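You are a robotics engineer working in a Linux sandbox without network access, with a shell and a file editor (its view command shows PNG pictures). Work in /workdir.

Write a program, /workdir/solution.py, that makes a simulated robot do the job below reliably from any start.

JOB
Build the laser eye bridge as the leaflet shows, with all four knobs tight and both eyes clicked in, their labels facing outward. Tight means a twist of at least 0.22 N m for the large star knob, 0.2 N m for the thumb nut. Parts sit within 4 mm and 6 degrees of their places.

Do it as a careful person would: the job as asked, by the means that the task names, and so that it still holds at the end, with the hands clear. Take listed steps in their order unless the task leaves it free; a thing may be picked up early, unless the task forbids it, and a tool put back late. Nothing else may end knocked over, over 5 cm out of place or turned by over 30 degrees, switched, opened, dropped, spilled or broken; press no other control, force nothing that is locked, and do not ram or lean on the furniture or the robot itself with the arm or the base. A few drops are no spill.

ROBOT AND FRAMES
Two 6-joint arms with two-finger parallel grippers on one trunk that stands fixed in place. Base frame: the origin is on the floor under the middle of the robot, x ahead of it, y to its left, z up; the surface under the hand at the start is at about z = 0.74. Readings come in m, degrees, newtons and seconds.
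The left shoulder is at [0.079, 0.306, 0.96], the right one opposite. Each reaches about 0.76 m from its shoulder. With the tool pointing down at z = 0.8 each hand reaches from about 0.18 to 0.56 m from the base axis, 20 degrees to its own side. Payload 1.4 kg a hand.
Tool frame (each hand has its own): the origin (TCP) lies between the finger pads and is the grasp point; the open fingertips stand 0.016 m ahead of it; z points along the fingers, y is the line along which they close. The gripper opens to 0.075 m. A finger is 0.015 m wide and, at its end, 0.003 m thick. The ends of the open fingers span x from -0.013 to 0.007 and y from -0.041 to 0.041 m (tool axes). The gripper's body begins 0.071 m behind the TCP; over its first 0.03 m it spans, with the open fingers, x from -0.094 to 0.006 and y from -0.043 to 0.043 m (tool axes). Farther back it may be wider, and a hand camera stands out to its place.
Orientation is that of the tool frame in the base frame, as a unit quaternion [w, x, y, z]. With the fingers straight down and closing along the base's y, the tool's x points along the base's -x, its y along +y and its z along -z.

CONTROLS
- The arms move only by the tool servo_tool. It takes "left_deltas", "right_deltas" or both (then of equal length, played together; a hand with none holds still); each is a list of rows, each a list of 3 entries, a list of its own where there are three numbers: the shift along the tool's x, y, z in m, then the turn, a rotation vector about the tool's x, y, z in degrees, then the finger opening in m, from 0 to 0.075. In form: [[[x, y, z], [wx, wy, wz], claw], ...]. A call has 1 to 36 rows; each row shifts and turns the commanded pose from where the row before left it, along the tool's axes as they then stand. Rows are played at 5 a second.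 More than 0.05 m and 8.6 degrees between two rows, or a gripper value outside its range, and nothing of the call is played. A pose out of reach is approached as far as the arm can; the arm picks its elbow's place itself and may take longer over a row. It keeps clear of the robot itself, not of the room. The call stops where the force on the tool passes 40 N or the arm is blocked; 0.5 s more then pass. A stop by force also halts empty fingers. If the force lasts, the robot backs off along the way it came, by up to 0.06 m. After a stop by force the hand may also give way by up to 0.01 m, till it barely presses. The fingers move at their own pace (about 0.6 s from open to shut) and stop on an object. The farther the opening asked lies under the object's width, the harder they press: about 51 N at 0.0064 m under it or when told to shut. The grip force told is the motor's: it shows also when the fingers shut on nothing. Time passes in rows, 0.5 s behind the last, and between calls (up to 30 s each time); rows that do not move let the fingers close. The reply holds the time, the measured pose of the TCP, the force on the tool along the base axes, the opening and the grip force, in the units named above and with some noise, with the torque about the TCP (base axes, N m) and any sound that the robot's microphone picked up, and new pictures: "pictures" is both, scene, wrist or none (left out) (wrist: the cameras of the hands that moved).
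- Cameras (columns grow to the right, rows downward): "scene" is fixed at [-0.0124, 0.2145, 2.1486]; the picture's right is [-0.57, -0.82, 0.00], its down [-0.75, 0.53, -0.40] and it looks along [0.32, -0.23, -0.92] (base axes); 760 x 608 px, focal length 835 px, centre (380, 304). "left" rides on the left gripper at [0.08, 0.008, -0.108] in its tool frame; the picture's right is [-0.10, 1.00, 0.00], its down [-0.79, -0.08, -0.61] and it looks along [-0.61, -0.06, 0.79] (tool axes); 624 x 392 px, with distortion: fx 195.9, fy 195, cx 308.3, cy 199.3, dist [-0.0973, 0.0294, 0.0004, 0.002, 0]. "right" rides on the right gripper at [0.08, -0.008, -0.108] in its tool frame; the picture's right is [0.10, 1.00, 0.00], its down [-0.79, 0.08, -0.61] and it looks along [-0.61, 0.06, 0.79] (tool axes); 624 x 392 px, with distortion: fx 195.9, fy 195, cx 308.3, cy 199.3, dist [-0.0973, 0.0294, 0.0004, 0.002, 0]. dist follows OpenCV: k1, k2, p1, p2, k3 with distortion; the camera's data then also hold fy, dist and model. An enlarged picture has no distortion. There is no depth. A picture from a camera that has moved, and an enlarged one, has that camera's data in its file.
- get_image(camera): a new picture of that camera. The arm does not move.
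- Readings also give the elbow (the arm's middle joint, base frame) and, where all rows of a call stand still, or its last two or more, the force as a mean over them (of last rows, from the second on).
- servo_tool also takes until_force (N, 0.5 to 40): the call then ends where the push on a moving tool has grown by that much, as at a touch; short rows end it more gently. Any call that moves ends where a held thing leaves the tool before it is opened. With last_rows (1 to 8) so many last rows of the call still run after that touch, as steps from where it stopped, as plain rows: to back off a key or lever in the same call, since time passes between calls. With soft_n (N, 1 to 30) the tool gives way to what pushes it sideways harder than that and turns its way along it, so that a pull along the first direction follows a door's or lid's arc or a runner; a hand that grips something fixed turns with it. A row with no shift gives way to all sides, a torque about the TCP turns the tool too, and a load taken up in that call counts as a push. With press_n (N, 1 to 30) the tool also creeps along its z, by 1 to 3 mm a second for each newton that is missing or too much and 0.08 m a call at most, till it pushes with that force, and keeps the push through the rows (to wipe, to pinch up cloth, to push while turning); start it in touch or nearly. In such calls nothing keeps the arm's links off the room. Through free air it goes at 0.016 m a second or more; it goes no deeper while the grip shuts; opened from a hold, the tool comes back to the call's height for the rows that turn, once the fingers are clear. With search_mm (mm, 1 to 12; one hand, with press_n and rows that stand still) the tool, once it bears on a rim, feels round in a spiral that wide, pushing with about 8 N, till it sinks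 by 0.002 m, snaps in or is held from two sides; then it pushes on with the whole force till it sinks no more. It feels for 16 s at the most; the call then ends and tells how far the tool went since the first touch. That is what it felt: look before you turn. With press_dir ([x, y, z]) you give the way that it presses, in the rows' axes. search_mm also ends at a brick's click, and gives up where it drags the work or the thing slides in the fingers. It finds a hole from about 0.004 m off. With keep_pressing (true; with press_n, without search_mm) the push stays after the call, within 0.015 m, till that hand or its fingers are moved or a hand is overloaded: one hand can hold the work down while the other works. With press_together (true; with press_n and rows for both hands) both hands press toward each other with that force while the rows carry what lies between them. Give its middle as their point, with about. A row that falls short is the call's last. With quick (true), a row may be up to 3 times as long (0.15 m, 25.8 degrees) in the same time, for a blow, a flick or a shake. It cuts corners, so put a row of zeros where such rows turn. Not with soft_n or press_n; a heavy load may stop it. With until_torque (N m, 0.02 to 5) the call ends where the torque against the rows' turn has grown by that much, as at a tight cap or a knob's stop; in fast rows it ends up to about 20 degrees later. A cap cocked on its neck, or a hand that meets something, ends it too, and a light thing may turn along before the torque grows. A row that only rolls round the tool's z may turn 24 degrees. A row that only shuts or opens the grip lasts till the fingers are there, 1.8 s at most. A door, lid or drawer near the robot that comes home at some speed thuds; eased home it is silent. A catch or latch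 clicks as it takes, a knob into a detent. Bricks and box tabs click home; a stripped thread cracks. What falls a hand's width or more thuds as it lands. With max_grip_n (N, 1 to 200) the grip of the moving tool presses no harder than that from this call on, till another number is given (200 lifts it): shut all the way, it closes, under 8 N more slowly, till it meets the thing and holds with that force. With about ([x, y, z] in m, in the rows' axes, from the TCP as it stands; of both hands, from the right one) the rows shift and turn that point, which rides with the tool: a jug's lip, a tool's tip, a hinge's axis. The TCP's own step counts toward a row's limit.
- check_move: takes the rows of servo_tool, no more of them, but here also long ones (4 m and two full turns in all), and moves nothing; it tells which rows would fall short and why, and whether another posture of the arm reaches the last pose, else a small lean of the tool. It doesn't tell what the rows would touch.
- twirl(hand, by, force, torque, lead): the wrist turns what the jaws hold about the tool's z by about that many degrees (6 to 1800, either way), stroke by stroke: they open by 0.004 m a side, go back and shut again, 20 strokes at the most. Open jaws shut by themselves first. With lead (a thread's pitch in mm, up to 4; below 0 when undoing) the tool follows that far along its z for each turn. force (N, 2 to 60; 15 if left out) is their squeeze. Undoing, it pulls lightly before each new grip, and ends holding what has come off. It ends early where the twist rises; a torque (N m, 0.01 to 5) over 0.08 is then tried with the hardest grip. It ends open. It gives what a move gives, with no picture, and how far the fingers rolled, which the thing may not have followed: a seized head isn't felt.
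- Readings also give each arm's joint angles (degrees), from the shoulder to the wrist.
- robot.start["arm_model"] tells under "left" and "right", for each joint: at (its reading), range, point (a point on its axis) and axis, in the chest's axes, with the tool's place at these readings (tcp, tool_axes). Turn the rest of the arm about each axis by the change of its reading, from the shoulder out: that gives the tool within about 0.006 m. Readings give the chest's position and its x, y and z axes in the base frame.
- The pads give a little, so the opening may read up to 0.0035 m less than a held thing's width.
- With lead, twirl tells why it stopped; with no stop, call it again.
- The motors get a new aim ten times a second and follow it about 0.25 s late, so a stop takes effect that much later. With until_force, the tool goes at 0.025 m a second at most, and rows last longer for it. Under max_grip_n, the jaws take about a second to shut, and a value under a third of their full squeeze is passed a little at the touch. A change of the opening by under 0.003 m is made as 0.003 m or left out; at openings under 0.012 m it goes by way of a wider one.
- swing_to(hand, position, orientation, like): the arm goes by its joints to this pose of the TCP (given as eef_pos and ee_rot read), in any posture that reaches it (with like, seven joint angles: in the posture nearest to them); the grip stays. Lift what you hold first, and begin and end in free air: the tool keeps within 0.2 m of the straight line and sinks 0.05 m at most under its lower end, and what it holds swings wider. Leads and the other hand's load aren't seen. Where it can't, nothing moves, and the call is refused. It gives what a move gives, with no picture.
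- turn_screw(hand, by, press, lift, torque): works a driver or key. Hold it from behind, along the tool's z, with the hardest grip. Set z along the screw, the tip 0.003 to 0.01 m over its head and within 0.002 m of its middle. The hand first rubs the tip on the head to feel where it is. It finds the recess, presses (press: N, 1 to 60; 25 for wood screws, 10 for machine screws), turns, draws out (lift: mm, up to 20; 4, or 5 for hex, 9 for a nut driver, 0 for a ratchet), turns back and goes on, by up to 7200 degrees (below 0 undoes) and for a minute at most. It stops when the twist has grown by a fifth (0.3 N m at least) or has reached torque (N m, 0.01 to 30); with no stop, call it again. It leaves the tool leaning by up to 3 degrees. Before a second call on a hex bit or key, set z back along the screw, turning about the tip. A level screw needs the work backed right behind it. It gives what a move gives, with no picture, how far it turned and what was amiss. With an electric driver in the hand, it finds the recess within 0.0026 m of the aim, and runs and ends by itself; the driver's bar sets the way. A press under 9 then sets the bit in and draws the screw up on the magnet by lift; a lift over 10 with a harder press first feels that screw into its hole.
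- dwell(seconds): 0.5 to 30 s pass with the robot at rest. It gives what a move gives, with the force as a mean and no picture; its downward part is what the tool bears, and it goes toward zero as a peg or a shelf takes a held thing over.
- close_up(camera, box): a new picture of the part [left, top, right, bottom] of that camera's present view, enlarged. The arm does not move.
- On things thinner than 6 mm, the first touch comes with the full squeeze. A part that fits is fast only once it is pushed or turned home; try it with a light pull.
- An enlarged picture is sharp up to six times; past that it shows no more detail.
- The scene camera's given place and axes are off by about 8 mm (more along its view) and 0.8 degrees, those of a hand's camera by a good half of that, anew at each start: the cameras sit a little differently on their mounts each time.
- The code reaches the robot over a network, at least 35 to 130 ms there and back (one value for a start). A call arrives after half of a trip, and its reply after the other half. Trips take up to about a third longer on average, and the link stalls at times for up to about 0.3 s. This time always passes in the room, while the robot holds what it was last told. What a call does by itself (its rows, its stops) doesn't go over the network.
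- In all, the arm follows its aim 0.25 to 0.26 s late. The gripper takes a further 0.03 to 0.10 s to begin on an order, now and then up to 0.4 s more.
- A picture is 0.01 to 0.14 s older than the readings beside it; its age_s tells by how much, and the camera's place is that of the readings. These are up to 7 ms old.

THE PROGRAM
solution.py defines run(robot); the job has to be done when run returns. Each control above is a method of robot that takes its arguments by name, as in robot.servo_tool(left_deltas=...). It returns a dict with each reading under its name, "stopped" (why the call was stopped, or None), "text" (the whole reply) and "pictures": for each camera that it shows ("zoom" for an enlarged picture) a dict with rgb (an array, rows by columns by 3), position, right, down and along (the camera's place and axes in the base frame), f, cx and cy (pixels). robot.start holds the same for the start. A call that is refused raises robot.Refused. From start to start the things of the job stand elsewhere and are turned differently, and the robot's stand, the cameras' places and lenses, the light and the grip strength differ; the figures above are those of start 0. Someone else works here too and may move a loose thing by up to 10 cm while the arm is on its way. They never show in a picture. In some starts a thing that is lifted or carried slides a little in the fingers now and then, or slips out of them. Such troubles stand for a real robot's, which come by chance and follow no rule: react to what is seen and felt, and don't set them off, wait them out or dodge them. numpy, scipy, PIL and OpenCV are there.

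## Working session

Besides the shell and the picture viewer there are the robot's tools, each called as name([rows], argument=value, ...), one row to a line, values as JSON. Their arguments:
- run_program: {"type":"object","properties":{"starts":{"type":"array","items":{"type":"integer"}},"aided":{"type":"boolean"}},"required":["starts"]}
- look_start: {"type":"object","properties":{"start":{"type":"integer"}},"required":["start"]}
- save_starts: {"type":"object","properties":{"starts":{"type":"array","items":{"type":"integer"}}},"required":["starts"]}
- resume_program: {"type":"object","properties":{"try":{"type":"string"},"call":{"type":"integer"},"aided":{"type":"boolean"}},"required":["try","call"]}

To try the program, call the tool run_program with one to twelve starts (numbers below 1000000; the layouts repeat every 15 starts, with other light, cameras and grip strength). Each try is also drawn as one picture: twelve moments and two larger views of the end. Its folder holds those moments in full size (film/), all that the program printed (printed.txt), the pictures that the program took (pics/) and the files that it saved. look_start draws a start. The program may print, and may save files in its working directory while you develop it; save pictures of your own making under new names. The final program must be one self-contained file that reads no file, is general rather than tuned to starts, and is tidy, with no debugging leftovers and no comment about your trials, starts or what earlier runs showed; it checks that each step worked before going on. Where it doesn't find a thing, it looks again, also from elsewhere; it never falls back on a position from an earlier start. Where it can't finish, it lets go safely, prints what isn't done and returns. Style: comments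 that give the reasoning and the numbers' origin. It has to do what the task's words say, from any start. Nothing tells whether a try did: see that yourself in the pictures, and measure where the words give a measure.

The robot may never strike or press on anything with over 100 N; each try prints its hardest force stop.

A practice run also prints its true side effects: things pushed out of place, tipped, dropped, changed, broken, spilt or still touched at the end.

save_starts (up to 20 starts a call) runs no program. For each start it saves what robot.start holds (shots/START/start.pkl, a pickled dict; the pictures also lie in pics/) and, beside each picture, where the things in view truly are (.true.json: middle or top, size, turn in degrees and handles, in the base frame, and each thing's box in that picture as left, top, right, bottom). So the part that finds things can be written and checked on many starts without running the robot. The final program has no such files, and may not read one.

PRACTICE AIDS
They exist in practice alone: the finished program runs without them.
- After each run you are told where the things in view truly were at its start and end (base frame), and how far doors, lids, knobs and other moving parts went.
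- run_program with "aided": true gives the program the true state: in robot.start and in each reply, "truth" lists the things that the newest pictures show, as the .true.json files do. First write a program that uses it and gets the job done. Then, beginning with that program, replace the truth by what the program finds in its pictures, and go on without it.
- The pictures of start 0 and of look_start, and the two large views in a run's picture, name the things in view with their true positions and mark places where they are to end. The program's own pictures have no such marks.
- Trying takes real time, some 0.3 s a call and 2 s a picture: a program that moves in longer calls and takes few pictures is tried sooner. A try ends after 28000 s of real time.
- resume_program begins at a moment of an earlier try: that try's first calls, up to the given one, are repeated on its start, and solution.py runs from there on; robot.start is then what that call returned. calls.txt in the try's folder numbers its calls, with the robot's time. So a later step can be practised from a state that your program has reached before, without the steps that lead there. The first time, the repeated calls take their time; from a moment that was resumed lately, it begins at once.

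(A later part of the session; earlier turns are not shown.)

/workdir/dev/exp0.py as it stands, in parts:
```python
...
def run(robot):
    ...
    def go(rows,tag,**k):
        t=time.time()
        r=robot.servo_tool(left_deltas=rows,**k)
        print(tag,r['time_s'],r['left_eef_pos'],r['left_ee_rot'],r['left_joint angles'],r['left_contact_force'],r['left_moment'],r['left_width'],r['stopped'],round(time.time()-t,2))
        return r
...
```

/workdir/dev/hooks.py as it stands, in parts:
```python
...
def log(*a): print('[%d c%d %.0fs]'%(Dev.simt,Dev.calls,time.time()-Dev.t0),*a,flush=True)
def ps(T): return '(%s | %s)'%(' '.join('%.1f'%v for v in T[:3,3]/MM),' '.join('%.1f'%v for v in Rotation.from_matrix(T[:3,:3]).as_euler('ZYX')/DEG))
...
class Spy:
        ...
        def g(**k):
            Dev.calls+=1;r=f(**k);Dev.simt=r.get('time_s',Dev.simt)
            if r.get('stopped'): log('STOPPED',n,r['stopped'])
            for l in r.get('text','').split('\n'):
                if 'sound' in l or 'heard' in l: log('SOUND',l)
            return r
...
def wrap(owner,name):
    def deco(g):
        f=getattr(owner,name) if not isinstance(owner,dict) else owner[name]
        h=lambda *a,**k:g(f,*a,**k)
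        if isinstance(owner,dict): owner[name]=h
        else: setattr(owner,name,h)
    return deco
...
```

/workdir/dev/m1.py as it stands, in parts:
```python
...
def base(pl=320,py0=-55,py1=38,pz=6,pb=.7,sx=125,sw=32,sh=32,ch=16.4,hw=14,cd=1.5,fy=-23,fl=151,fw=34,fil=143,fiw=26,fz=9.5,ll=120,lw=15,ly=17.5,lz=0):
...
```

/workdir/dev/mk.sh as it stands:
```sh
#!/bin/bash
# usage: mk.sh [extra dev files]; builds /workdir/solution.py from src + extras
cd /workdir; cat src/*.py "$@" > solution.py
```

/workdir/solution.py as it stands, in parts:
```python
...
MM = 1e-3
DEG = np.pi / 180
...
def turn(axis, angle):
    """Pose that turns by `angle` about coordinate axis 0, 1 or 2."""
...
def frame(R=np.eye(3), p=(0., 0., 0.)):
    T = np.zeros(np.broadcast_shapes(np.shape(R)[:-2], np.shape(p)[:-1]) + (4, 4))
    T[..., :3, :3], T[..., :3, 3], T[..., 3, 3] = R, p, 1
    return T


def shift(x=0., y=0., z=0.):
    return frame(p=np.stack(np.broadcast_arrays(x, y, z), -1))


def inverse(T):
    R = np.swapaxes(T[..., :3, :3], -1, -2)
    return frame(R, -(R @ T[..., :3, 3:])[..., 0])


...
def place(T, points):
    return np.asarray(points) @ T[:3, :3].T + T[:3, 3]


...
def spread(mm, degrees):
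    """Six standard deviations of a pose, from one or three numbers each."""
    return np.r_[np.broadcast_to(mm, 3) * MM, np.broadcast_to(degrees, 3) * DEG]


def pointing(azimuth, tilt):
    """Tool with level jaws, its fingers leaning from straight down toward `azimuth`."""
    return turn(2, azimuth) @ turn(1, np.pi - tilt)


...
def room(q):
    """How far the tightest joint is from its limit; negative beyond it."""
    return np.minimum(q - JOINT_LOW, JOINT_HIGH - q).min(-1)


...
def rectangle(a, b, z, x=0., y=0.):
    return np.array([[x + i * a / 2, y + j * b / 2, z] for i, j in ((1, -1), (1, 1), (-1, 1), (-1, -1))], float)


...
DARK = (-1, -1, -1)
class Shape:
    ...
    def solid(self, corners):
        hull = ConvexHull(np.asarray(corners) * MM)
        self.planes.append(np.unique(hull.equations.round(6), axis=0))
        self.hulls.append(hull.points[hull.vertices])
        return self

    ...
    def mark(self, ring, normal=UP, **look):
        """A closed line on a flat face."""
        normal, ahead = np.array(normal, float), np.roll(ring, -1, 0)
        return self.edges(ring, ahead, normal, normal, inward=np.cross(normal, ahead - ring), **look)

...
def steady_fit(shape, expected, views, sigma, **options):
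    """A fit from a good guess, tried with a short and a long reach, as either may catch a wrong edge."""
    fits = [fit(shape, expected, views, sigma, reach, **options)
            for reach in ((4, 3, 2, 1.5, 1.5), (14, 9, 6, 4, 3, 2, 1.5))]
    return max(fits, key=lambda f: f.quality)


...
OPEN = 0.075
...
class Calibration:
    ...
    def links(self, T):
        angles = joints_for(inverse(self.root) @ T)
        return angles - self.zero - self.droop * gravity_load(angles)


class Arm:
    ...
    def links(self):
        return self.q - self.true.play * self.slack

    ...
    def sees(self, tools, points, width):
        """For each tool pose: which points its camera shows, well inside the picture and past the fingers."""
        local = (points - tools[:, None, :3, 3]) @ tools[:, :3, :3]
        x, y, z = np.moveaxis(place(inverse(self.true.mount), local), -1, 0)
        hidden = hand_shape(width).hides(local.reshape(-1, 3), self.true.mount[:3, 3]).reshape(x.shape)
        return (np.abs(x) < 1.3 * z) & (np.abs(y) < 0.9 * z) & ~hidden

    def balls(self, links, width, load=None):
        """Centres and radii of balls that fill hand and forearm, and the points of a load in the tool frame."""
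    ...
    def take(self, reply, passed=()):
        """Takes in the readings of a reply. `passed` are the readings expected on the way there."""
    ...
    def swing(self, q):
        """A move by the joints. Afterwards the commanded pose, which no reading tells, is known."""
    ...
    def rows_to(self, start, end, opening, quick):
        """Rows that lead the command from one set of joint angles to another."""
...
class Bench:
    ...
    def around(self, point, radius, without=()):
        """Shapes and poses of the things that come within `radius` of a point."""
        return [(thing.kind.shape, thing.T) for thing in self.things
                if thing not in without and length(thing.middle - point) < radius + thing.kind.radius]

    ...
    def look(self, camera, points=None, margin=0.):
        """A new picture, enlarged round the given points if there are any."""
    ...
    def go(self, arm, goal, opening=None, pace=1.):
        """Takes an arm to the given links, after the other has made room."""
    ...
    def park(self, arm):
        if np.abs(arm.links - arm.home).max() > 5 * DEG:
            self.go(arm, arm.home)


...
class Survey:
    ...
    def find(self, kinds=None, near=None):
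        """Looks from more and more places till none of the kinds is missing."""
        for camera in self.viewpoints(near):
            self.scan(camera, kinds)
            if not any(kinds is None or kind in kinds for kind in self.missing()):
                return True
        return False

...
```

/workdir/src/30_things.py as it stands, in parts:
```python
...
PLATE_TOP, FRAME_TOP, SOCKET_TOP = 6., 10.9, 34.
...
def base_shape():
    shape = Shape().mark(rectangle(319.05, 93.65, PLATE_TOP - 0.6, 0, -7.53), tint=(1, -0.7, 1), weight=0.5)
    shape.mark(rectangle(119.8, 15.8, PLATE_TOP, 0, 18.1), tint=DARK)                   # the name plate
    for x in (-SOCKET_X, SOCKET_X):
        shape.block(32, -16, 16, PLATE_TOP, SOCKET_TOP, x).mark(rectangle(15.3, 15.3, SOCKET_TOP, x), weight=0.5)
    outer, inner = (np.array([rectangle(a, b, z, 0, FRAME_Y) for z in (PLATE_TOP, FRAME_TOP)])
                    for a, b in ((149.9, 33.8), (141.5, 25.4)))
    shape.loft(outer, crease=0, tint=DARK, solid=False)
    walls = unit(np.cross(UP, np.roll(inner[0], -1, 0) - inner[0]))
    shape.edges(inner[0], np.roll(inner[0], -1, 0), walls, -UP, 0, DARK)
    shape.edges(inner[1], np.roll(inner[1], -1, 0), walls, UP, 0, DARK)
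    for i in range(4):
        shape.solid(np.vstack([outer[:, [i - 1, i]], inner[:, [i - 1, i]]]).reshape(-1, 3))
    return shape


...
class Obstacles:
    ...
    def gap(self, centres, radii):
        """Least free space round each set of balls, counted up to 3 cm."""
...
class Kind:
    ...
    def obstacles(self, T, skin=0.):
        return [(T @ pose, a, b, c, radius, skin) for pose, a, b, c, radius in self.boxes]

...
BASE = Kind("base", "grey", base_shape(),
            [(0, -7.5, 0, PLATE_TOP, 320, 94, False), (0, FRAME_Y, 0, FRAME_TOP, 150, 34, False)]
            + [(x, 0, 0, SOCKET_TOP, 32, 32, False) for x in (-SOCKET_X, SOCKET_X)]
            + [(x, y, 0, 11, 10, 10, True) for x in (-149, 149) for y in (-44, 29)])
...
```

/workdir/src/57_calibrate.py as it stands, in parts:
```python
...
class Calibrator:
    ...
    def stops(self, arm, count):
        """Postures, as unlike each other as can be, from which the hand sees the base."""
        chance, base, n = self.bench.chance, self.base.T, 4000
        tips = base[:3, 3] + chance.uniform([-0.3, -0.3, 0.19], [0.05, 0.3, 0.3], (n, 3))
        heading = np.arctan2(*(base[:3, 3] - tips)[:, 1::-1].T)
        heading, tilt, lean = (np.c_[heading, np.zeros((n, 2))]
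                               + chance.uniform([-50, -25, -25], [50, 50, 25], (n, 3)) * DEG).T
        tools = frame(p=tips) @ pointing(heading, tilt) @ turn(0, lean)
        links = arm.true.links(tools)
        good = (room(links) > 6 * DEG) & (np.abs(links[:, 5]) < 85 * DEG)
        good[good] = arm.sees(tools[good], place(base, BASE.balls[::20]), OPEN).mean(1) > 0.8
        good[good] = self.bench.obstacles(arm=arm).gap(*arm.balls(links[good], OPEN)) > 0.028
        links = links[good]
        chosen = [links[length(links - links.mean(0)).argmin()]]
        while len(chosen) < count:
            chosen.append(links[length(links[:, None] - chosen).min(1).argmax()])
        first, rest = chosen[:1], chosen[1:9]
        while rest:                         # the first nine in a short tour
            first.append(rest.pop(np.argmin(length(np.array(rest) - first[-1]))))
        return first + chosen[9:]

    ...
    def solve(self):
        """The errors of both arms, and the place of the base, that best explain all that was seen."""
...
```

run_program(starts=[0,10,3])

```text
start 0: the program ran to its end; ended at 173 s after 70 calls; force stops 0; side effects: none; picture: runs/006_start0/film.png
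truly, at the start (base frame, m): cross bar middle [0.665, -0.28, 0.754], turned -100.0 degrees; bridge post middle [0.63, 0.22, 0.823], turned -90.0 degrees; height spacer middle [0.45, 0.337, 0.749], turned -55.0 degrees; sensor hanger middle [0.31, -0.345, 0.769], turned -74.0 degrees; bridge post middle [0.63, 0.16, 0.823], turned -90.0 degrees; height spacer middle [0.31, 0.256, 0.749], turned -21.0 degrees; sensor hanger middle [0.319, -0.466, 0.769], turned -38.0 degrees; reflector strip middle [0.45, -0.437, 0.748], turned -104.0 degrees; large star knob middle [0.672, 0.023, 0.753], turned 63.0 degrees; thumb nut middle [0.553, 0.244, 0.753], turned -95.0 degrees; laser eye middle [0.558, -0.557, 0.748], turned -10.0 degrees; large star knob middle [0.461, 0.251, 0.753], turned 108.0 degrees; thumb nut middle [0.309, 0.096, 0.753], turned -121.0 degrees; laser eye middle [0.414, -0.272, 0.748], turned -101.0 degrees
truly, at the end (base frame, m): cross bar middle [0.665, -0.28, 0.754], turned -100.0 degrees; bridge post middle [0.63, 0.22, 0.823], turned -90.0 degrees; height spacer middle [0.45, 0.337, 0.749], turned -55.0 degrees; sensor hanger middle [0.31, -0.345, 0.769], turned -74.0 degrees; bridge post middle [0.63, 0.16, 0.823], turned -90.0 degrees; height spacer middle [0.31, 0.256, 0.749], turned -21.0 degrees; sensor hanger middle [0.319, -0.466, 0.769], turned -38.0 degrees; reflector strip middle [0.45, -0.437, 0.748], turned -104.0 degrees; large star knob middle [0.672, 0.023, 0.753], turned 63.0 degrees; thumb nut middle [0.553, 0.244, 0.753], turned -95.0 degrees; laser eye middle [0.558, -0.557, 0.748], turned -10.0 degrees; large star knob middle [0.461, 0.251, 0.753], turned 108.0 degrees; thumb nut middle [0.309, 0.096, 0.753], turned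 -121.0 degrees; laser eye middle [0.414, -0.272, 0.748], turned -101.0 degrees
 0.04 n 4 (408.2 561.5 740.0 | -0.0 -0.0 -0.0) pic 0 0.1s
[94 c64 198s]   locate scene spacer 15 q 0.12 n 7 (409.1 575.4 751.1 | 13.0 -45.0 90.0) pic 0 0.3s
[94 c65 199s]   locate scene star knob 5 q 0.86 n 91 (666.6 25.9 740.7 | 33.0 -0.0 -0.0) pic 83 0.1s
[94 c66 199s]   locate scene star knob 5 q 0.80 n 83 (453.7 251.5 740.4 | 18.6 -0.0 0.0) pic 84 0.1s
[94 c66 199s]   locate scene star knob 30 q 0.34 n 38 (473.1 245.3 748.7 | -146.1 52.2 48.0) pic 0 0.1s
[94 c66 199s]   locate scene star knob 30 q 0.29 n 32 (446.2 243.2 756.2 | 145.1 60.0 90.0) pic 0 0.1s
[94 c66 199s]   locate scene star knob 5 q 0.62 n 78 (458.7 251.9 765.7 | -161.6 -0.0 180.0) pic 85 0.0s
[94 c67 200s]   locate scene thumb nut 5 q 0.90 n 87 (545.5 245.3 740.6 | -4.0 0.0 0.0) pic 86 0.1s
[94 c68 201s]   locate scene spacer 1 q 1.00 n 131 (442.4 337.5 740.2 | -0.4 -0.1 0.1) pic 87 0.0s
[94 c69 202s]   locate scene thumb nut 5 q 0.96 n 94 (303.3 96.4 740.7 | 30.1 0.0 0.2) pic 88 0.1s
[94 c70 203s]   locate scene spacer 1 q 1.00 n 132 (302.6 255.5 740.2 | -1.2 -0.1 0.1) pic 89 0.1s
[94 c70 203s] True
[94 c70 203s] base [492.35 -98.97 746.62] (500.9 -98.9 740.0 | -89.6 0.0 0.0)
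[94 c70 203s] cross bar [450.54 -83.64 749.33] (442.3 -83.7 749.3 | -89.6 -0.0 -89.8)
[94 c70 203s] hanger [ 300.64 -347.89  756.67] (317.8 -342.9 736.8 | -73.6 -0.0 0.3)
[94 c70 203s] hanger [ 312.51 -471.66  757.57] (323.4 -457.6 737.6 | -37.6 -0.1 0.2)
[94 c70 203s] laser eye [ 409.76 -270.59  750.13] (385.2 -265.8 750.1 | -101.0 0.0 -89.9)
[94 c70 203s] laser eye [ 555.52 -553.43  750.26] (551.2 -578.1 750.3 | 170.1 0.1 90.1)
[94 c70 203s] leaflet [837.87 -13.7  848.28] (728.7 -7.3 737.8 | -93.3 -0.0 0.8)
[94 c70 203s] post [626.08 162.01 808.86] (626.3 162.1 741.1 | 90.4 -0.1 -0.2)
[94 c70 203s] post [625.66 222.01 808.92] (625.9 222.1 741.1 | 90.4 -0.1 -0.2)
[94 c70 203s] rack [626.07 192.07 751.11] (626.1 192.1 735.1 | 90.4 -0.1 -0.2)
[94 c70 203s] reflector strip [ 448.46 -436.33  746.51] (448.5 -436.3 739.0 | 76.8 -0.1 -0.2)
[94 c70 203s] spacer [442.37 337.45 749.16] (442.4 337.5 740.2 | -0.4 -0.1 0.1)
[94 c70 203s] spacer [302.55 255.46 749.16] (302.6 255.5 740.2 | -1.2 -0.1 0.1)
[94 c70 203s] star knob [666.61  25.87 757.69] (666.6 25.9 740.7 | 33.0 -0.0 -0.0)
[94 c70 203s] star knob [453.68 251.52 757.34] (453.7 251.5 740.4 | 18.6 -0.0 0.0)
[94 c70 203s] thumb nut [545.54 245.32 755.65] (545.5 245.3 740.6 | -4.0 0.0 0.0)
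[94 c70 203s] thumb nut [303.28  96.34 755.75] (303.3 96.4 740.7 | 30.1 0.0 0.2)

start 10: the program crashed; ended at 55 s after 37 calls; force stops 0; side effects: bridge post is still touched; picture: runs/006_start10/film.png
truly, at the start (base frame, m): cross bar middle [0.698, -0.297, 0.754], turned -106.0 degrees; bridge post middle [0.63, 0.42, 0.823], turned -90.0 degrees; height spacer middle [0.545, 0.503, 0.749], turned -38.0 degrees; sensor hanger middle [0.416, 0.013, 0.769], turned 172.0 degrees; bridge post middle [0.63, 0.36, 0.823], turned -90.0 degrees; height spacer middle [0.597, 0.114, 0.749], turned 66.0 degrees; sensor hanger middle [0.477, -0.179, 0.769], turned -65.0 degrees; reflector strip middle [0.559, -0.338, 0.748], turned 56.0 degrees; large star knob middle [0.474, 0.361, 0.753], turned -66.0 degrees; thumb nut middle [0.357, 0.172, 0.753], turned -75.0 degrees; laser eye middle [0.38, -0.106, 0.748], turned -136.0 degrees; large star knob middle [0.66, 0.498, 0.753], turned 24.0 degrees; thumb nut middle [0.595, 0.215, 0.753], turned -179.0 degrees; laser eye middle [0.227, -0.124, 0.748], turned -179.0 degrees
truly, at the end (base frame, m): cross bar middle [0.698, -0.297, 0.754], turned -106.0 degrees; bridge post middle [0.63, 0.42, 0.823], turned -90.0 degrees; height spacer middle [0.545, 0.503, 0.749], turned -38.0 degrees; sensor hanger middle [0.416, 0.013, 0.769], turned 172.0 degrees; bridge post middle [0.634, 0.361, 0.824], turned -90.0 degrees; height spacer middle [0.597, 0.114, 0.749], turned 66.0 degrees; sensor hanger middle [0.477, -0.179, 0.769], turned -65.0 degrees; reflector strip middle [0.559, -0.338, 0.748], turned 56.0 degrees; large star knob middle [0.487, 0.38, 0.753], turned -69.0 degrees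; thumb nut middle [0.357, 0.172, 0.753], turned -75.0 degrees; laser eye middle [0.38, -0.106, 0.748], turned -136.0 degrees; large star knob middle [0.66, 0.498, 0.753], turned 24.0 degrees; thumb nut middle [0.595, 0.215, 0.753], turned -179.0 degrees; laser eye middle [0.227, -0.124, 0.748], turned -179.0 degrees; leaflet middle [0.782, 0.118, 0.873], turned -94.0 degrees
0.35]
[29 c22 28s] see_base left True [-50.98 -41.7  142.05  54.73 -28.64 -36.15] [-0.17 0.92 -0.18 | 0.05 -0.03 0.14] 10
[31 c23 29s]   follow left 20 err [-145.07    3.21    0.22   24.11  -81.84 -124.3 ] lead [195.62  -7.75  -6.12 -39.88 129.5  234.65]
[31 c24 30s] see_base left True [-80.26 -38.5  136.43  87.61 -36.24 -70.24] [-2.04 2.86 -5.09 | 0.66 0.31 -0.04] 11
[34 c26 32s]   follow left 23 err [ -90.57  -53.7    61.97   10.79  -46.82 -148.53] lead [286.19  46.03 -68.11 -51.39 176.32 383.18]
[34 c27 33s] see_base left True [-80.55 -38.19 136.41  87.68 -35.99 -69.44] [-1.22 0.13 -2.49 | 0.54 0.01 -0.32] 12
[35 c28 34s]   follow left 21 err [-132.14  -42.78   39.92   18.85  -37.14  -76.  ] lead [ 418.34   88.81 -108.03  -70.25  213.46  459.18]
[37 c30 35s]   locate right None 9 q 0.77 n 221 (1.0 1.1 -1.6 | 0.0 0.1 -0.3) pic 13 0.1s
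[39 c32 37s]   locate right None 9 q 0.85 n 197 (0.2 0.0 -0.3 | -0.1 -0.2 -0.2) pic 14 0.1s
[44 c34 41s]   follow left 21 err [-120.16   20.05   -3.48   13.48  -30.66  -55.07] lead [ 538.5    68.67 -104.53  -83.72  244.12  514.25]
[48 c35 43s]   follow right 17 err [ 0.16  0.04 -1.05  0.27 -0.47  0.03] lead [ 0.06 -0.81  0.6  -0.64 -0.18 -0.34]
[48 c36 45s] see_base right True [ 35.57   0.88  93.79  53.63  -6.77 -10.14] [0.41 2.13 5.35 | 0.65 0.23 0.76] 15
[54 c37 48s] STOPPED servo_tool stopped in row 25 (left hand): the arm was blocked (forearm on something outside); the commanded pose is now the measured one
[54 c37 48s]   follow left 23 err [-45.7   65.83 -48.97  13.77 -19.2    8.56] lead [0. 0. 0. 0. 0. 0.]
Traceback (most recent call last):
  File "solution.py", line 1515, in run
    c=Calibrator(b);c.run();m=c.solve()
                    ~~~~~^^
  File "solution.py", line 1360, in run
    bench.go(arm, links)
    ~~~~~~~~^^^^^^^^^^^^
  File "solution.py", line 1173, in go
    self.park(other)
    ~~~~~~~~~^^^^^^^
  File "solution.py", line 1184, in park
    self.go(arm, arm.home)
    ~~~~~~~^^^^^^^^^^^^^^^
  File "solution.py", line 1178, in go
    raise Mishap("the %s hand was stopped on its way: %s" % (arm.name, stopped))
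<run_path>.Mishap: the left hand was stopped on its way: stopped in row 25 (left hand): the arm was blocked (forearm on something outside); the commanded pose is now the measured one

start 3: the program ran to its end; ended at 225 s after 82 calls; force stops 0; side effects: none; picture: runs/006_start3/film.png
truly, at the start (base frame, m): cross bar middle [0.628, -0.046, 0.754], turned 86.0 degrees; bridge post middle [0.63, 0.37, 0.823], turned -90.0 degrees; height spacer middle [0.396, 0.048, 0.749], turned 169.0 degrees; sensor hanger middle [0.735, -0.189, 0.769], turned 142.0 degrees; bridge post middle [0.63, 0.31, 0.823], turned -90.0 degrees; height spacer middle [0.531, 0.45, 0.749], turned -49.0 degrees; sensor hanger middle [0.421, -0.384, 0.769], turned 2.0 degrees; reflector strip middle [0.52, -0.203, 0.748], turned 162.0 degrees; large star knob middle [0.438, 0.19, 0.753], turned 134.0 degrees; thumb nut middle [0.373, 0.35, 0.753], turned -90.0 degrees; laser eye middle [0.622, -0.456, 0.748], turned -18.0 degrees; large star knob middle [0.607, 0.185, 0.753], turned 132.0 degrees; thumb nut middle [0.372, 0.395, 0.753], turned 167.0 degrees; laser eye middle [0.516, -0.415, 0.748], turned 144.0 degrees
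truly, at the end (base frame, m): cross bar middle [0.628, -0.046, 0.754], turned 86.0 degrees; bridge post middle [0.63, 0.37, 0.823], turned -90.0 degrees; height spacer middle [0.396, 0.048, 0.749], turned 169.0 degrees; sensor hanger middle [0.735, -0.189, 0.769], turned 142.0 degrees; bridge post middle [0.63, 0.31, 0.823], turned -90.0 degrees; height spacer middle [0.531, 0.45, 0.749], turned -49.0 degrees; sensor hanger middle [0.421, -0.384, 0.769], turned 2.0 degrees; reflector strip middle [0.52, -0.203, 0.748], turned 162.0 degrees; large star knob middle [0.438, 0.19, 0.753], turned 134.0 degrees; thumb nut middle [0.373, 0.35, 0.753], turned -90.0 degrees; laser eye middle [0.622, -0.456, 0.748], turned -18.0 degrees; large star knob middle [0.607, 0.185, 0.753], turned 132.0 degrees; thumb nut middle [0.372, 0.395, 0.753], turned 167.0 degrees; laser eye middle [0.516, -0.415, 0.748], turned 144.0 degrees
s]   locate left hanger 54 q 0.60 n 147 (729.2 284.0 775.4 | 6.0 0.0 89.9) pic 120 0.2s
[213 c75 257s]   locate left hanger 54 q 0.59 n 130 (711.8 246.2 763.3 | -101.9 -89.9 -70.7) pic 121 0.2s
[213 c75 257s]   locate left hanger 54 q 0.53 n 115 (744.3 284.4 764.2 | 107.4 90.0 -166.9) pic 122 0.2s
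[213 c75 257s]   locate left hanger 54 q 0.52 n 153 (670.3 279.0 759.3 | -178.6 -68.9 -90.2) pic 123 0.2s
[213 c75 257s]   locate left hanger 54 q 0.47 n 117 (652.3 250.0 781.7 | 74.9 -0.0 121.9) pic 124 0.2s
[213 c76 258s]   locate left thumb nut 5 q 0.95 n 142 (377.6 391.3 742.3 | 16.2 -0.0 0.1) pic 125 0.1s
[219 c77 260s]   follow left 8 err [-0.1   0.67 -0.54  0.6  -0.44 -0.26] lead [ 0.1   0.21  0.03 -0.05  0.12 -0.01]
[222 c79 262s]   follow left 12 err [-0.15 -0.1   0.35 -0.25  0.77  0.92] lead [-0.18  0.31 -0.31  0.2   0.15 -0.33]
[225 c81 264s]   follow left 6 err [ 0.12 -0.31  0.03 -0.16 -0.56 -0.79] lead [ 0.14  0.62 -0.35 -0.34 -0.09 -0.14]
[225 c82 265s]   locate left leaflet 31 q 0.81 n 108 (725.4 74.6 741.4 | -84.0 0.1 0.3) pic 126 0.2s
[225 c82 265s] True
[225 c82 265s] base [500.64  46.4  746.62] (509.1 46.3 740.0 | -90.6 0.0 0.0)
[225 c82 265s] cross bar [632.17 -50.65 745.19] (632.2 -50.6 736.9 | 85.5 -0.1 -0.1)
[225 c82 265s] hanger [ 741.05 -189.2   757.76] (730.0 -203.0 737.7 | 141.3 0.0 -0.1)
[225 c82 265s] hanger [716.9  242.5  760.15] (699.2 241.6 740.2 | 92.8 0.3 -0.0)
[225 c82 265s] laser eye [510.37  25.8  759.23] (510.6 50.8 759.2 | -179.4 -89.6 -91.2)
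[225 c82 265s] laser eye [510.73  58.63 759.13] (511.0 83.6 759.1 | -178.9 -89.5 -91.7)
[225 c82 265s] leaflet [835.15  85.93 850.97] (725.4 74.6 741.4 | -84.0 0.1 0.3)
[225 c82 265s] post [463.49  45.84 749.77] (462.6 -21.9 749.7 | -0.7 45.0 -90.0)
[225 c82 265s] post [638.1  305.17 811.05] (637.9 305.3 743.3 | 89.3 -0.1 0.1)
[225 c82 265s] rack [638.3  335.26 753.31] (638.3 335.3 737.3 | 89.3 -0.1 0.1)
[225 c82 265s] reflector strip [ 521.58 -206.38  746.77] (521.6 -206.4 739.3 | 161.0 0.0 -0.1)
[225 c82 265s] spacer [399.28  46.17 748.89] (399.3 46.2 739.9 | 0.4 -0.1 -0.0)
[225 c82 265s] spacer [538.4  447.03 749.17] (538.4 447.0 740.2 | -0.9 -0.1 0.1)
[225 c82 265s] star knob [442.56 187.85 757.2 ] (442.6 187.9 740.2 | 43.3 -0.0 -0.0)
[225 c82 265s] star knob [610.6  181.17 758.39] (610.6 181.2 741.4 | 41.5 -0.0 -0.0)
[225 c82 265s] thumb nut [378.82 348.18 756.32] (378.8 348.2 741.2 | 59.2 0.1 0.1)
[225 c82 265s] thumb nut [377.61 391.33 757.38] (377.6 391.3 742.3 | 16.2 -0.0 0.1)
```

```bash
cd /workdir/runs; head -40 006_start10/printed.txt | cut -c1-220; sed -n 18,26p 006_start10/calls.txt | cut -c1-600; ls 006_start10 | head -30
```

```text
[1 c1 1s] swing [ 0.11 -0.   -0.39 -0.12  0.38 -0.48]
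[2 c2 2s] swing [-0.21 -0.77  0.38  0.24 -0.66 -0.24]
[2 c4 4s]   locate scene base 21 q 0.92 n 883 (492.4 117.5 730.5 | -90.1 0.9 -0.0) pic 1 0.3s
[2 c4 4s] True
[4 c6 5s]   locate left None 9 q 0.80 n 230 (-0.6 1.9 1.0 | -0.1 -0.4 0.2) pic 2 0.1s
[6 c8 7s]   locate left None 9 q 0.87 n 203 (0.1 0.0 -0.3 | 0.0 -0.2 0.1) pic 3 0.2s
[9 c9 9s]   follow left 13 err [ 0.05  0.55  0.3  -0.35  0.41 -0.43] lead [-0.19  0.11  0.15 -0.   -0.   -0.06]
[9 c10 11s] see_base left True [-24.71   5.92 100.9   65.2    2.86  -7.36] [12.84 -18.33 0.52 | 1.61 -0.22 -2.30] 4
[14 c11 13s]   follow left 12 err [-0.05 -1.08  0.09  0.1  -0.46  0.31] lead [-0.14 -0.21  0.06  0.59  0.46 -0.37]
[14 c12 14s] see_base left True [-29.56 -10.86 106.57  71.97  14.17 -79.99] [1.02 -1.79 0.13 | -0.27 -0.14 0.11] 5
[17 c13 16s]   follow left 10 err [-0.15  0.58 -0.43  0.72  0.06 -0.37] lead [ 0.01  0.62 -0.41 -0.83 -0.4   0.6 ]
[17 c14 17s] see_base left True [-51.34  18.62  93.51  40.54 -36.06 -70.72] [-0.86 -2.06 1.72 | -0.36 0.00 0.13] 6
[20 c15 19s]   follow left 10 err [-0.02 -1.04  2.03 -1.65  0.02  0.29] lead [ 0.03  1.65 -2.46  1.54  0.37 -0.29]
[20 c16 20s] see_base left True [-51.43  48.03  36.65  74.37 -32.82 -80.85] [0.34 1.76 -0.46 | 0.10 0.10 0.03] 7
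[25 c17 22s]   follow left 16 err [-0.41  0.92 -2.16  1.7   0.06 -0.74] lead [ 0.43 -0.67  0.64 -0.18 -0.48  1.05]
[25 c18 24s] see_base left True [-57.55 -34.3  134.5   77.56 -43.96 -65.4 ] [-2.03 0.53 0.21 | 0.32 -0.09 0.06] 8
[27 c19 25s]   follow left 10 err [ -4.47   5.56  -6.42  20.24 -14.39 -25.48] lead [  5.64  -6.31   7.05 -21.14  14.79  26.61]
[27 c20 26s] see_base left True [-50.97 -41.76 142.07  54.69 -28.63 -36.15] [0.37 0.70 0.95 | -0.05 -0.20 0.19] 9
[29 c21 27s]   follow left 14 err [-44.91  -0.28  12.03  -4.65 -32.87 -83.74] lead [ 50.55  -4.49  -5.92 -15.75  47.66 110.35]
[29 c22 28s] see_base left True [-50.98 -41.7  142.05  54.73 -28.64 -36.15] [-0.17 0.92 -0.18 | 0.05 -0.03 0.14] 10
[31 c23 29s]   follow left 20 err [-145.07    3.21    0.22   24.11  -81.84 -124.3 ] lead [195.62  -7.75  -6.12 -39.88 129.5  234.65]
[31 c24 30s] see_base left True [-80.26 -38.5  136.43  87.61 -36.24 -70.24] [-2.04 2.86 -5.09 | 0.66 0.31 -0.04] 11
[34 c26 32s]   follow left 23 err [ -90.57  -53.7    61.97   10.79  -46.82 -148.53] lead [286.19  46.03 -68.11 -51.39 176.32 383.18]
[34 c27 33s] see_base left True [-80.55 -38.19 136.41  87.68 -35.99 -69.44] [-1.22 0.13 -2.49 | 0.54 0.01 -0.32] 12
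[35 c28 34s]   follow left 21 err [-132.14  -42.78   39.92   18.85  -37.14  -76.  ] lead [ 418.34   88.81 -108.03  -70.25  213.46  459.18]
[37 c30 35s]   locate right None 9 q 0.77 n 221 (1.0 1.1 -1.6 | 0.0 0.1 -0.3) pic 13 0.1s
[39 c32 37s]   locate right None 9 q 0.85 n 197 (0.2 0.0 -0.3 | -0.1 -0.2 -0.2) pic 14 0.1s
[44 c34 41s]   follow left 21 err [-120.16   20.05   -3.48   13.48  -30.66  -55.07] lead [ 538.5    68.67 -104.53  -83.72  244.12  514.25]
[48 c35 43s]   follow right 17 err [ 0.16  0.04 -1.05  0.27 -0.47  0.03] lead [ 0.06 -0.81  0.6  -0.64 -0.18 -0.34]
[48 c36 45s] see_base right True [ 35.57   0.88  93.79  53.63  -6.77 -10.14] [0.41 2.13 5.35 | 0.65 0.23 0.76] 15
[54 c37 48s] STOPPED servo_tool stopped in row 25 (left hand): the arm was blocked (forearm on something outside); the commanded pose is now the measured one
[54 c37 48s]   follow left 23 err [-45.7   65.83 -48.97  13.77 -19.2    8.56] lead [0. 0. 0. 0. 0. 0.]
Traceback (most recent call last):
  File "solution.py", line 1515, in run
    c=Calibrator(b);c.run();m=c.solve()
                    ~~~~~^^
18 25.5 s close_up
19 27.7 s servo_tool
20 27.7 s close_up
21 29.1 s servo_tool
22 29.2 s close_up
23 31.8 s servo_tool
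24 31.8 s close_up
25 33.4 s servo_tool
26 34.1 s servo_tool
calls.txt
d0001.jpg
d0002.jpg
d0003.jpg
d0004.jpg
d0005.jpg
d0006.jpg
d0007.jpg
d0008.jpg
d0009.jpg
d0010.jpg
d0011.jpg
d0012.jpg
d0013.jpg
d0014.jpg
d0015.jpg
film
film.png
pics
printed.txt
solution.py
```

```bash
cd /workdir/runs; grep -v "locate scene\|locate left [a-z]\|locate right [a-z]" 006_start0/printed.txt | head -64 | cut -c1-240
```

```text
[1 c1 1s] swing [ 0.32 -0.86 -0.25 -0.03  0.38 -0.28]
[2 c2 2s] swing [-0.1   0.39 -0.51  0.46 -0.21 -0.32]
[2 c4 4s] True
[4 c6 5s]   locate left None 9 q 0.79 n 224 (-1.8 2.7 2.1 | 0.1 -0.3 -0.6) pic 2 0.1s
[5 c8 7s]   locate left None 9 q 0.79 n 185 (0.4 -0.0 -0.7 | 0.1 -0.2 -0.0) pic 3 0.1s
[10 c9 9s]   follow left 18 err [ 0.06  0.31  0.28 -0.36 -0.23 -0.28] lead [-0.18  0.23  0.16  0.   -0.16 -0.02]
[10 c10 11s] see_base left True [-50.18   7.55  98.58  57.35  -0.63 -10.05] [14.70 -1.73 17.72 | -2.40 -1.26 -0.15] 4
[14 c11 13s]   follow left 11 err [ 0.39 -0.96 -0.33  0.42  0.5   0.33] lead [-0.13 -0.21  0.5  -0.41  0.13  0.25]
[14 c12 14s] see_base left True [-37.83 -53.18 137.16  51.41   2.72   1.38] [-0.37 3.82 -0.58 | 0.36 0.20 0.17] 5
[17 c13 15s]   follow left 9 err [-0.4   0.8   0.15 -0.05 -0.31  0.17] lead [ 0.27  0.39 -0.56 -0.37  0.44  0.08]
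[17 c14 17s] see_base left True [-18.94  -9.64 129.5   20.5   33.26  51.26] [0.22 0.96 1.75 | -0.11 -0.02 -0.07] 6
[21 c15 18s]   follow left 11 err [-0.   -0.14 -0.29  0.08  0.02 -0.33] lead [-0.17  0.53 -0.26 -0.44 -0.39  0.41]
[21 c16 19s] see_base left True [-41.82  18.6   84.41  56.49  -8.67  72.67] [1.01 -0.67 -0.60 | 0.02 0.04 0.15] 7
[24 c17 21s]   follow left 10 err [ 0.1   0.11 -0.3   0.4  -0.01  0.34] lead [ 0.17  0.42  0.03 -0.14  0.42  0.07]
[24 c18 22s] see_base left True [-10.34  34.92  54.77  77.57  44.15  82.87] [-1.77 0.65 -1.78 | 0.30 0.61 -0.08] 8
[28 c19 24s]   follow left 12 err [ 0.06  0.14 -0.45 -0.45  0.17 -0.11] lead [-0.33  0.27  0.49 -0.39 -0.55 -0.42]
[28 c20 25s] see_base left True [-27.28  51.73  32.38  75.68  16.36  16.24] [2.26 -3.52 1.25 | -0.16 0.10 -0.22] 9
[32 c21 27s]   follow left 14 err [-0.24 -1.03  2.35 -0.8  -0.36 -0.1 ] lead [-0.09 -0.1  -0.96  0.41 -0.2  -0.32]
[32 c22 29s] see_base left True [-62.47  49.95  34.99  73.79 -21.83 -67.74] [-0.98 1.56 -1.75 | 0.15 0.15 0.15] 10
[35 c23 30s]   follow left 10 err [ 0.29  0.46 -1.31  1.12  0.57  0.24] lead [-0.39 -0.55  0.35 -0.   -0.76 -0.56]
[35 c24 32s] see_base left True [-75.81  18.47  93.02  75.29 -51.36 -81.35] [-1.64 2.16 -0.65 | 0.34 -0.01 0.07] 11
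[39 c25 33s]   follow left 10 err [ 0.05 -0.1  -0.33 -0.19 -0.19 -0.11] lead [-0.   -0.45  0.68 -0.52  0.22  0.15]
[39 c26 34s] see_base left True [-68.53 -39.88 135.96  55.82 -43.18 -59.24] [1.55 0.43 3.46 | -0.26 -0.27 0.24] 12
[44 c27 37s]   follow left 19 err [-0.4   0.32  0.35 -0.07 -0.31 -0.36] lead [ 0.4   0.62 -0.57  0.25  0.54  0.51]
[46 c29 38s]   locate right None 9 q 0.74 n 207 (-2.0 3.2 6.4 | -0.1 -0.1 -0.2) pic 13 0.2s
[47 c31 40s]   locate right None 9 q 0.83 n 190 (0.7 -0.1 -1.1 | -0.2 -0.2 -0.2) pic 14 0.1s
[52 c32 43s]   follow right 14 err [ 0.14 -0.29  0.59  0.18  0.11  0.3 ] lead [-0.01 -0.39 -0.19 -0.43  0.27 -0.02]
[52 c33 46s] see_base right True [28.38 -2.66 97.8  60.91  4.08 10.51] [11.98 -15.35 -6.66 | -3.18 1.02 0.06] 15
[57 c34 48s]   follow right 9 err [ 0.04  0.5  -0.84 -0.1   0.1  -0.01] lead [-0.48  0.51 -0.26  0.37 -0.63 -0.61]
[57 c35 51s] see_base right True [-20.93   1.47  96.81  73.29 -19.98 -32.17] [-5.54 -0.34 -7.71 | -0.72 1.18 0.18] 16
[62 c36 53s]   follow right 13 err [-0.25 -0.26  0.4   0.31 -0.08 -0.19] lead [ 0.2   0.77 -0.66  0.05  0.25 -0.42]
[62 c37 55s] see_base right True [  7.34  28.99  71.11  75.87  -6.9  -78.79] [1.28 -0.01 -0.32 | 0.01 -0.01 -0.01] 17
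[67 c38 57s]   follow right 13 err [ 0.23 -0.21 -0.22 -1.09  0.14  0.64] lead [-0.46 -0.42  0.47  0.45 -0.69 -0.46]
[67 c39 59s] see_base right True [-53.53 -25.69 123.66  72.02 -48.09 -72.14] [-3.03 1.59 -1.48 | -0.22 0.15 0.31] 18
[71 c40 60s]   follow right 11 err [-0.14 -0.16  0.09  0.77  0.04 -0.65] lead [ 0.11 -0.25  0.38 -0.33  0.07  0.19]
[71 c41 62s] see_base right True [  7.96 -40.35 142.53  35.92 -21.86 -37.66] [0.88 -0.30 2.86 | -0.17 -0.42 -0.13] 19
[75 c42 64s]   follow right 11 err [ 0.17  0.9  -0.01  0.05 -0.26 -0.1 ] lead [-0.06  0.25 -0.51  0.33  0.32  0.29]
[75 c43 66s] see_base right True [ 68.16 -36.35 140.96  39.69  32.35  16.78] [-1.22 0.38 -1.33 | -0.12 -0.00 -0.04] 20
[79 c44 68s]   follow right 11 err [-0.46 -0.09  0.02  0.04 -0.17 -0.15] lead [-0.04  0.33 -0.53  0.29  0.49  0.44]
[79 c45 70s] see_base right True [ 63.09 -34.51 134.92  77.29  50.07  79.79] [-3.56 0.59 -4.06 | -0.09 0.43 -0.15] 21
[83 c46 71s]   follow right 10 err [ 0.02 -0.26  0.13 -0.22 -0.17  0.3 ] lead [-0.06  0.6  -0.67 -0.19 -0.14  0.13]
[83 c47 73s] see_base right True [39.58 -2.5  97.76 73.55  1.15 85.27] [-0.70 0.47 -0.73 | 0.37 0.17 0.02] 22
[87 c48 75s]   follow right 10 err [ 0.1  -0.   -0.84  0.42  0.28 -0.14] lead [ 0.28  0.6   0.18 -0.62  0.38 -0.32]
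[87 c49 77s] see_base right True [62.9  47.43 40.3  68.43 29.04 80.09] [-0.08 -0.51 1.28 | 0.34 0.19 -0.04] 23
[94 c50 80s]   follow right 26 err [ 0.06 -0.41  1.19 -0.34 -0.16 -0.16] lead [-0.22 -0.39 -0.11  0.43 -0.26 -0.16]
[94 c51 83s] misfit [[ 1.18 -0.77  1.01  2.69 -0.15 -0.75  1.08 -2.08  0.16  3.28 -0.92  2.59 -0.42 -1.7  -1.   -1.57  2.43  1.69 -0.37  1.08  0.27  0.86]
 [-0.09  0.05  3.16 -0.2  -0.92  0.08 -0.11  7.88 -0.32 -1.79 -2.17 -0.37 -0.21  3.72  1.38  0.09 -9.52 -0.45  0.49 -3.46  0.21  0.12]
 [-0.67  0.61 -1.67  9.85 -1.96  0.66  3.04 -5.92  0.13  3.92 -5.37 -1.2  -0.34  0.03 -1.96  1.88 -0.88 -0.31 -1.12  2.85  1.57 -1.28]
 [ 0.63  0.13  0.32 -0.94  0.72 -0.33 -0.2  -1.68  0.32 -0.47  2.03 -1.02  0.3   0.82  0.87  0.56  1.89  0.52 -1.15 -0.68 -1.47 -1.93]
 [ 0.22  0.58  0.52  0.18  0.29 -0.85 -1.88 -1.77 -0.38  0.18  1.72  0.9   1.43 -0.21 -1.47 -1.23 -0.74  1.4   2.18  1.78 -0.23 -1.09]
 [ 0.28 -0.5   0.2   0.21 -0.34 -0.69 -0.02  2.46 -0.6   1.12 -1.6  -0.02  1.03 -0.01  0.48  0.19 -3.08 -1.04  0.81 -0.55  0.85  1.01]]
[94 c51 83s] left zero [ 0.36 -0.26  0.27  2.54 -0.27  0.14] root (64.9 298.2 955.0 | 0.0 -0.4 -0.1) mount [-2.04 0.56 -2.02 | 0.26 -0.30 -0.50] play [0.15 0.04 0.01 0.01 0.04 0.04] droop [ 0.    0.55  0.15  0.4   0.23 -0.  ]
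[94 c51 83s] right zero [-0.59  0.03  1.33 -3.26 -3.3   0.25] root (49.7 -305.6 963.1 | 0.0 -0.8 -0.3) mount [-2.33 1.92 -5.16 | 0.01 -0.26 -0.10] play [0.15 0.04 0.01 0.01 0.04 0.04] droop [ 0.    0.38  0.1   0.26  0.05 -0.  ]
[94 c70 203s] True
[94 c70 203s] base [492.35 -98.97 746.62] (500.9 -98.9 740.0 | -89.6 0.0 0.0)
[94 c70 203s] cross bar [450.54 -83.64 749.33] (442.3 -83.7 749.3 | -89.6 -0.0 -89.8)
[94 c70 203s] hanger [ 300.64 -347.89  756.67] (317.8 -342.9 736.8 | -73.6 -0.0 0.3)
[94 c70 203s] hanger [ 312.51 -471.66  757.57] (323.4 -457.6 737.6 | -37.6 -0.1 0.2)
[94 c70 203s] laser eye [ 409.76 -270.59  750.13] (385.2 -265.8 750.1 | -101.0 0.0 -89.9)
[94 c70 203s] laser eye [ 555.52 -553.43  750.26] (551.2 -578.1 750.3 | 170.1 0.1 90.1)
[94 c70 203s] leaflet [837.87 -13.7  848.28] (728.7 -7.3 737.8 | -93.3 -0.0 0.8)
[94 c70 203s] post [626.08 162.01 808.86] (626.3 162.1 741.1 | 90.4 -0.1 -0.2)
[94 c70 203s] post [625.66 222.01 808.92] (625.9 222.1 741.1 | 90.4 -0.1 -0.2)
[94 c70 203s] rack [626.07 192.07 751.11] (626.1 192.1 735.1 | 90.4 -0.1 -0.2)
```

```bash
cd /workdir; python3 - <<'E'
p='src/30_things.py';s=open(p).read()
s=s.replace("""    shape.mark(rectangle(119.8, 15.8, PLATE_TOP, 0, 18.1), tint=DARK) ""","""    shape.solid(np.vstack([rectangle(319, 93.6, z, 0, -7.53) for z in (0, PLATE_TOP - 0.7)]))
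    shape.mark(rectangle(119.8, 15.8, PLATE_TOP, 0, 18.1), tint=DARK) """)
open(p,'w').write(s)
p='src/57_calibrate.py';s=open(p).read()
s=s.replace("good = (room(links) > 6 * DEG) & (np.abs(links[:, 5]) < 85 * DEG)","good = (room(links) > 6 * DEG) & (np.abs(links[:, 5]) < 85 * DEG) & (links[:, 1] > -15 * DEG)")
open(p,'w').write(s)
E
cat > dev/r2.py <<'E'
DATA=dict(s=[],f=[],n=[])
@wrap(Arm,'follow')
def _(f,self,path,*a,**k):
    a0=self.aim;r=f(self,path,*a,**k);path=np.reshape(path,(-1,6));DATA['f'].append(dict(h=self.name,a0=a0,path=path,q=self.q,sent=self.sent))
    self.way=np.clip((self.sent-self.q)/self.band,-1,1)
    if np.abs(self.links-path[-1]).max()>4*DEG: log('FAR',(self.links-path[-1])/DEG,self.reply['text'][:500]);self.swing(self.home)
    return r
def run(robot):
    b=Bench(Spy(robot));s=Survey(b)
    for a in b.arms: a.swing(a.home)
    s.find([BASE]);c=Calibrator(b);c.run();m=c.solve()
    log('misfit',m[63:].reshape(-1,6).T)
    log(s.find())
    for t in sorted(b.things,key=lambda t:t.kind.name): log(t.kind.name,t.middle/MM,ps(t.T))
    a=b.arms[0]
    for q in ([-51,-42,142,75,-43,-62],[-20,-45,150,70,0,0],[0,-20,150,50,0,0],[0,-40,160,60,0,90],[-90,10,100,70,0,0],[-90,-10,110,70,0,0]):
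        rows=a.rows_to(a.sent,np.array(q)*DEG,.075,True);log(q,len(rows),b.robot.check_move(left_deltas=rows)['text'][:700])
    b.unknown=[];B=c.base.T;rng=b.chance
    for a in b.arms:
        n=6000;tips=B[:3,3]+rng.uniform([-0.25,-0.25,0.06],[0.1,0.25,0.25],(n,3))
        hd=np.arctan2(*(B[:3,3]-tips)[:,1::-1].T);hd,tl,ln=(np.c_[hd,np.zeros((n,2))]+rng.uniform([-50,-35,-30],[50,50,30],(n,3))*DEG).T
        tools=frame(p=tips)@pointing(hd,tl)@turn(0,ln);L=a.true.links(tools);g=(room(L)>3*DEG)&(L[:,1]>-20*DEG)
        g[g]=a.sees(tools[g],place(B,BASE.balls[::20]),OPEN).mean(1)>.7
        b.park(b.arms[b.arms[0] is a]);g[g]=b.obstacles(arm=a).gap(*a.balls(L[g],OPEN))>.028
        for l in L[g][:40]:
            try: b.go(a,l)
            except Mishap as e: log(e);continue
            v=b.look(a,place(B,BASE.balls[::20]),.015);f=steady_fit(BASE.shape,B,[v],spread(10,2),others=b.around(B[:3,3],.3,[c.base]))
            DATA['s'].append(dict(h=a.name,q=a.q,slack=a.slack,seen=inverse(v.T)@f.T,cov=f.covariance,good=f.quality,x=a.true.x,shoulder=a.shoulder,camera=a.camera,B=B))
        b.go(a,a.true.links(shift(.47,.1*a.side,.95)@pointing(-25*DEG*a.side,25*DEG)))
        for d in [.1]*12+[-.1]*24+[.1]*22+[0]*2:
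            new=a.sent+d*DEG*np.array([.7,1,-1,1,1,1]);r=b.robot.servo_tool(**{a.name+'_deltas':a.rows_to(a.sent,new,.075,False)+[[[0,0,0],[0,0,0],.075]]});a.sent=new;a.take(r)
            DATA['n'].append(dict(h=a.name,sent=new,q=a.q,F=r[a.name+'_contact_force'],M=r[a.name+'_moment']))
        a.aim=a.links;b.park(a)
    DATA['fingers']=[(f.arm.name,f.seen,f.weights) for f in c.fingers]
    pickle.dump(DATA,open('data.pkl','wb'))
E
dev/mk.sh dev/hooks.py dev/r2.py; python3 -c "exec(open('solution.py').read())"
```

```text
(no output)
```

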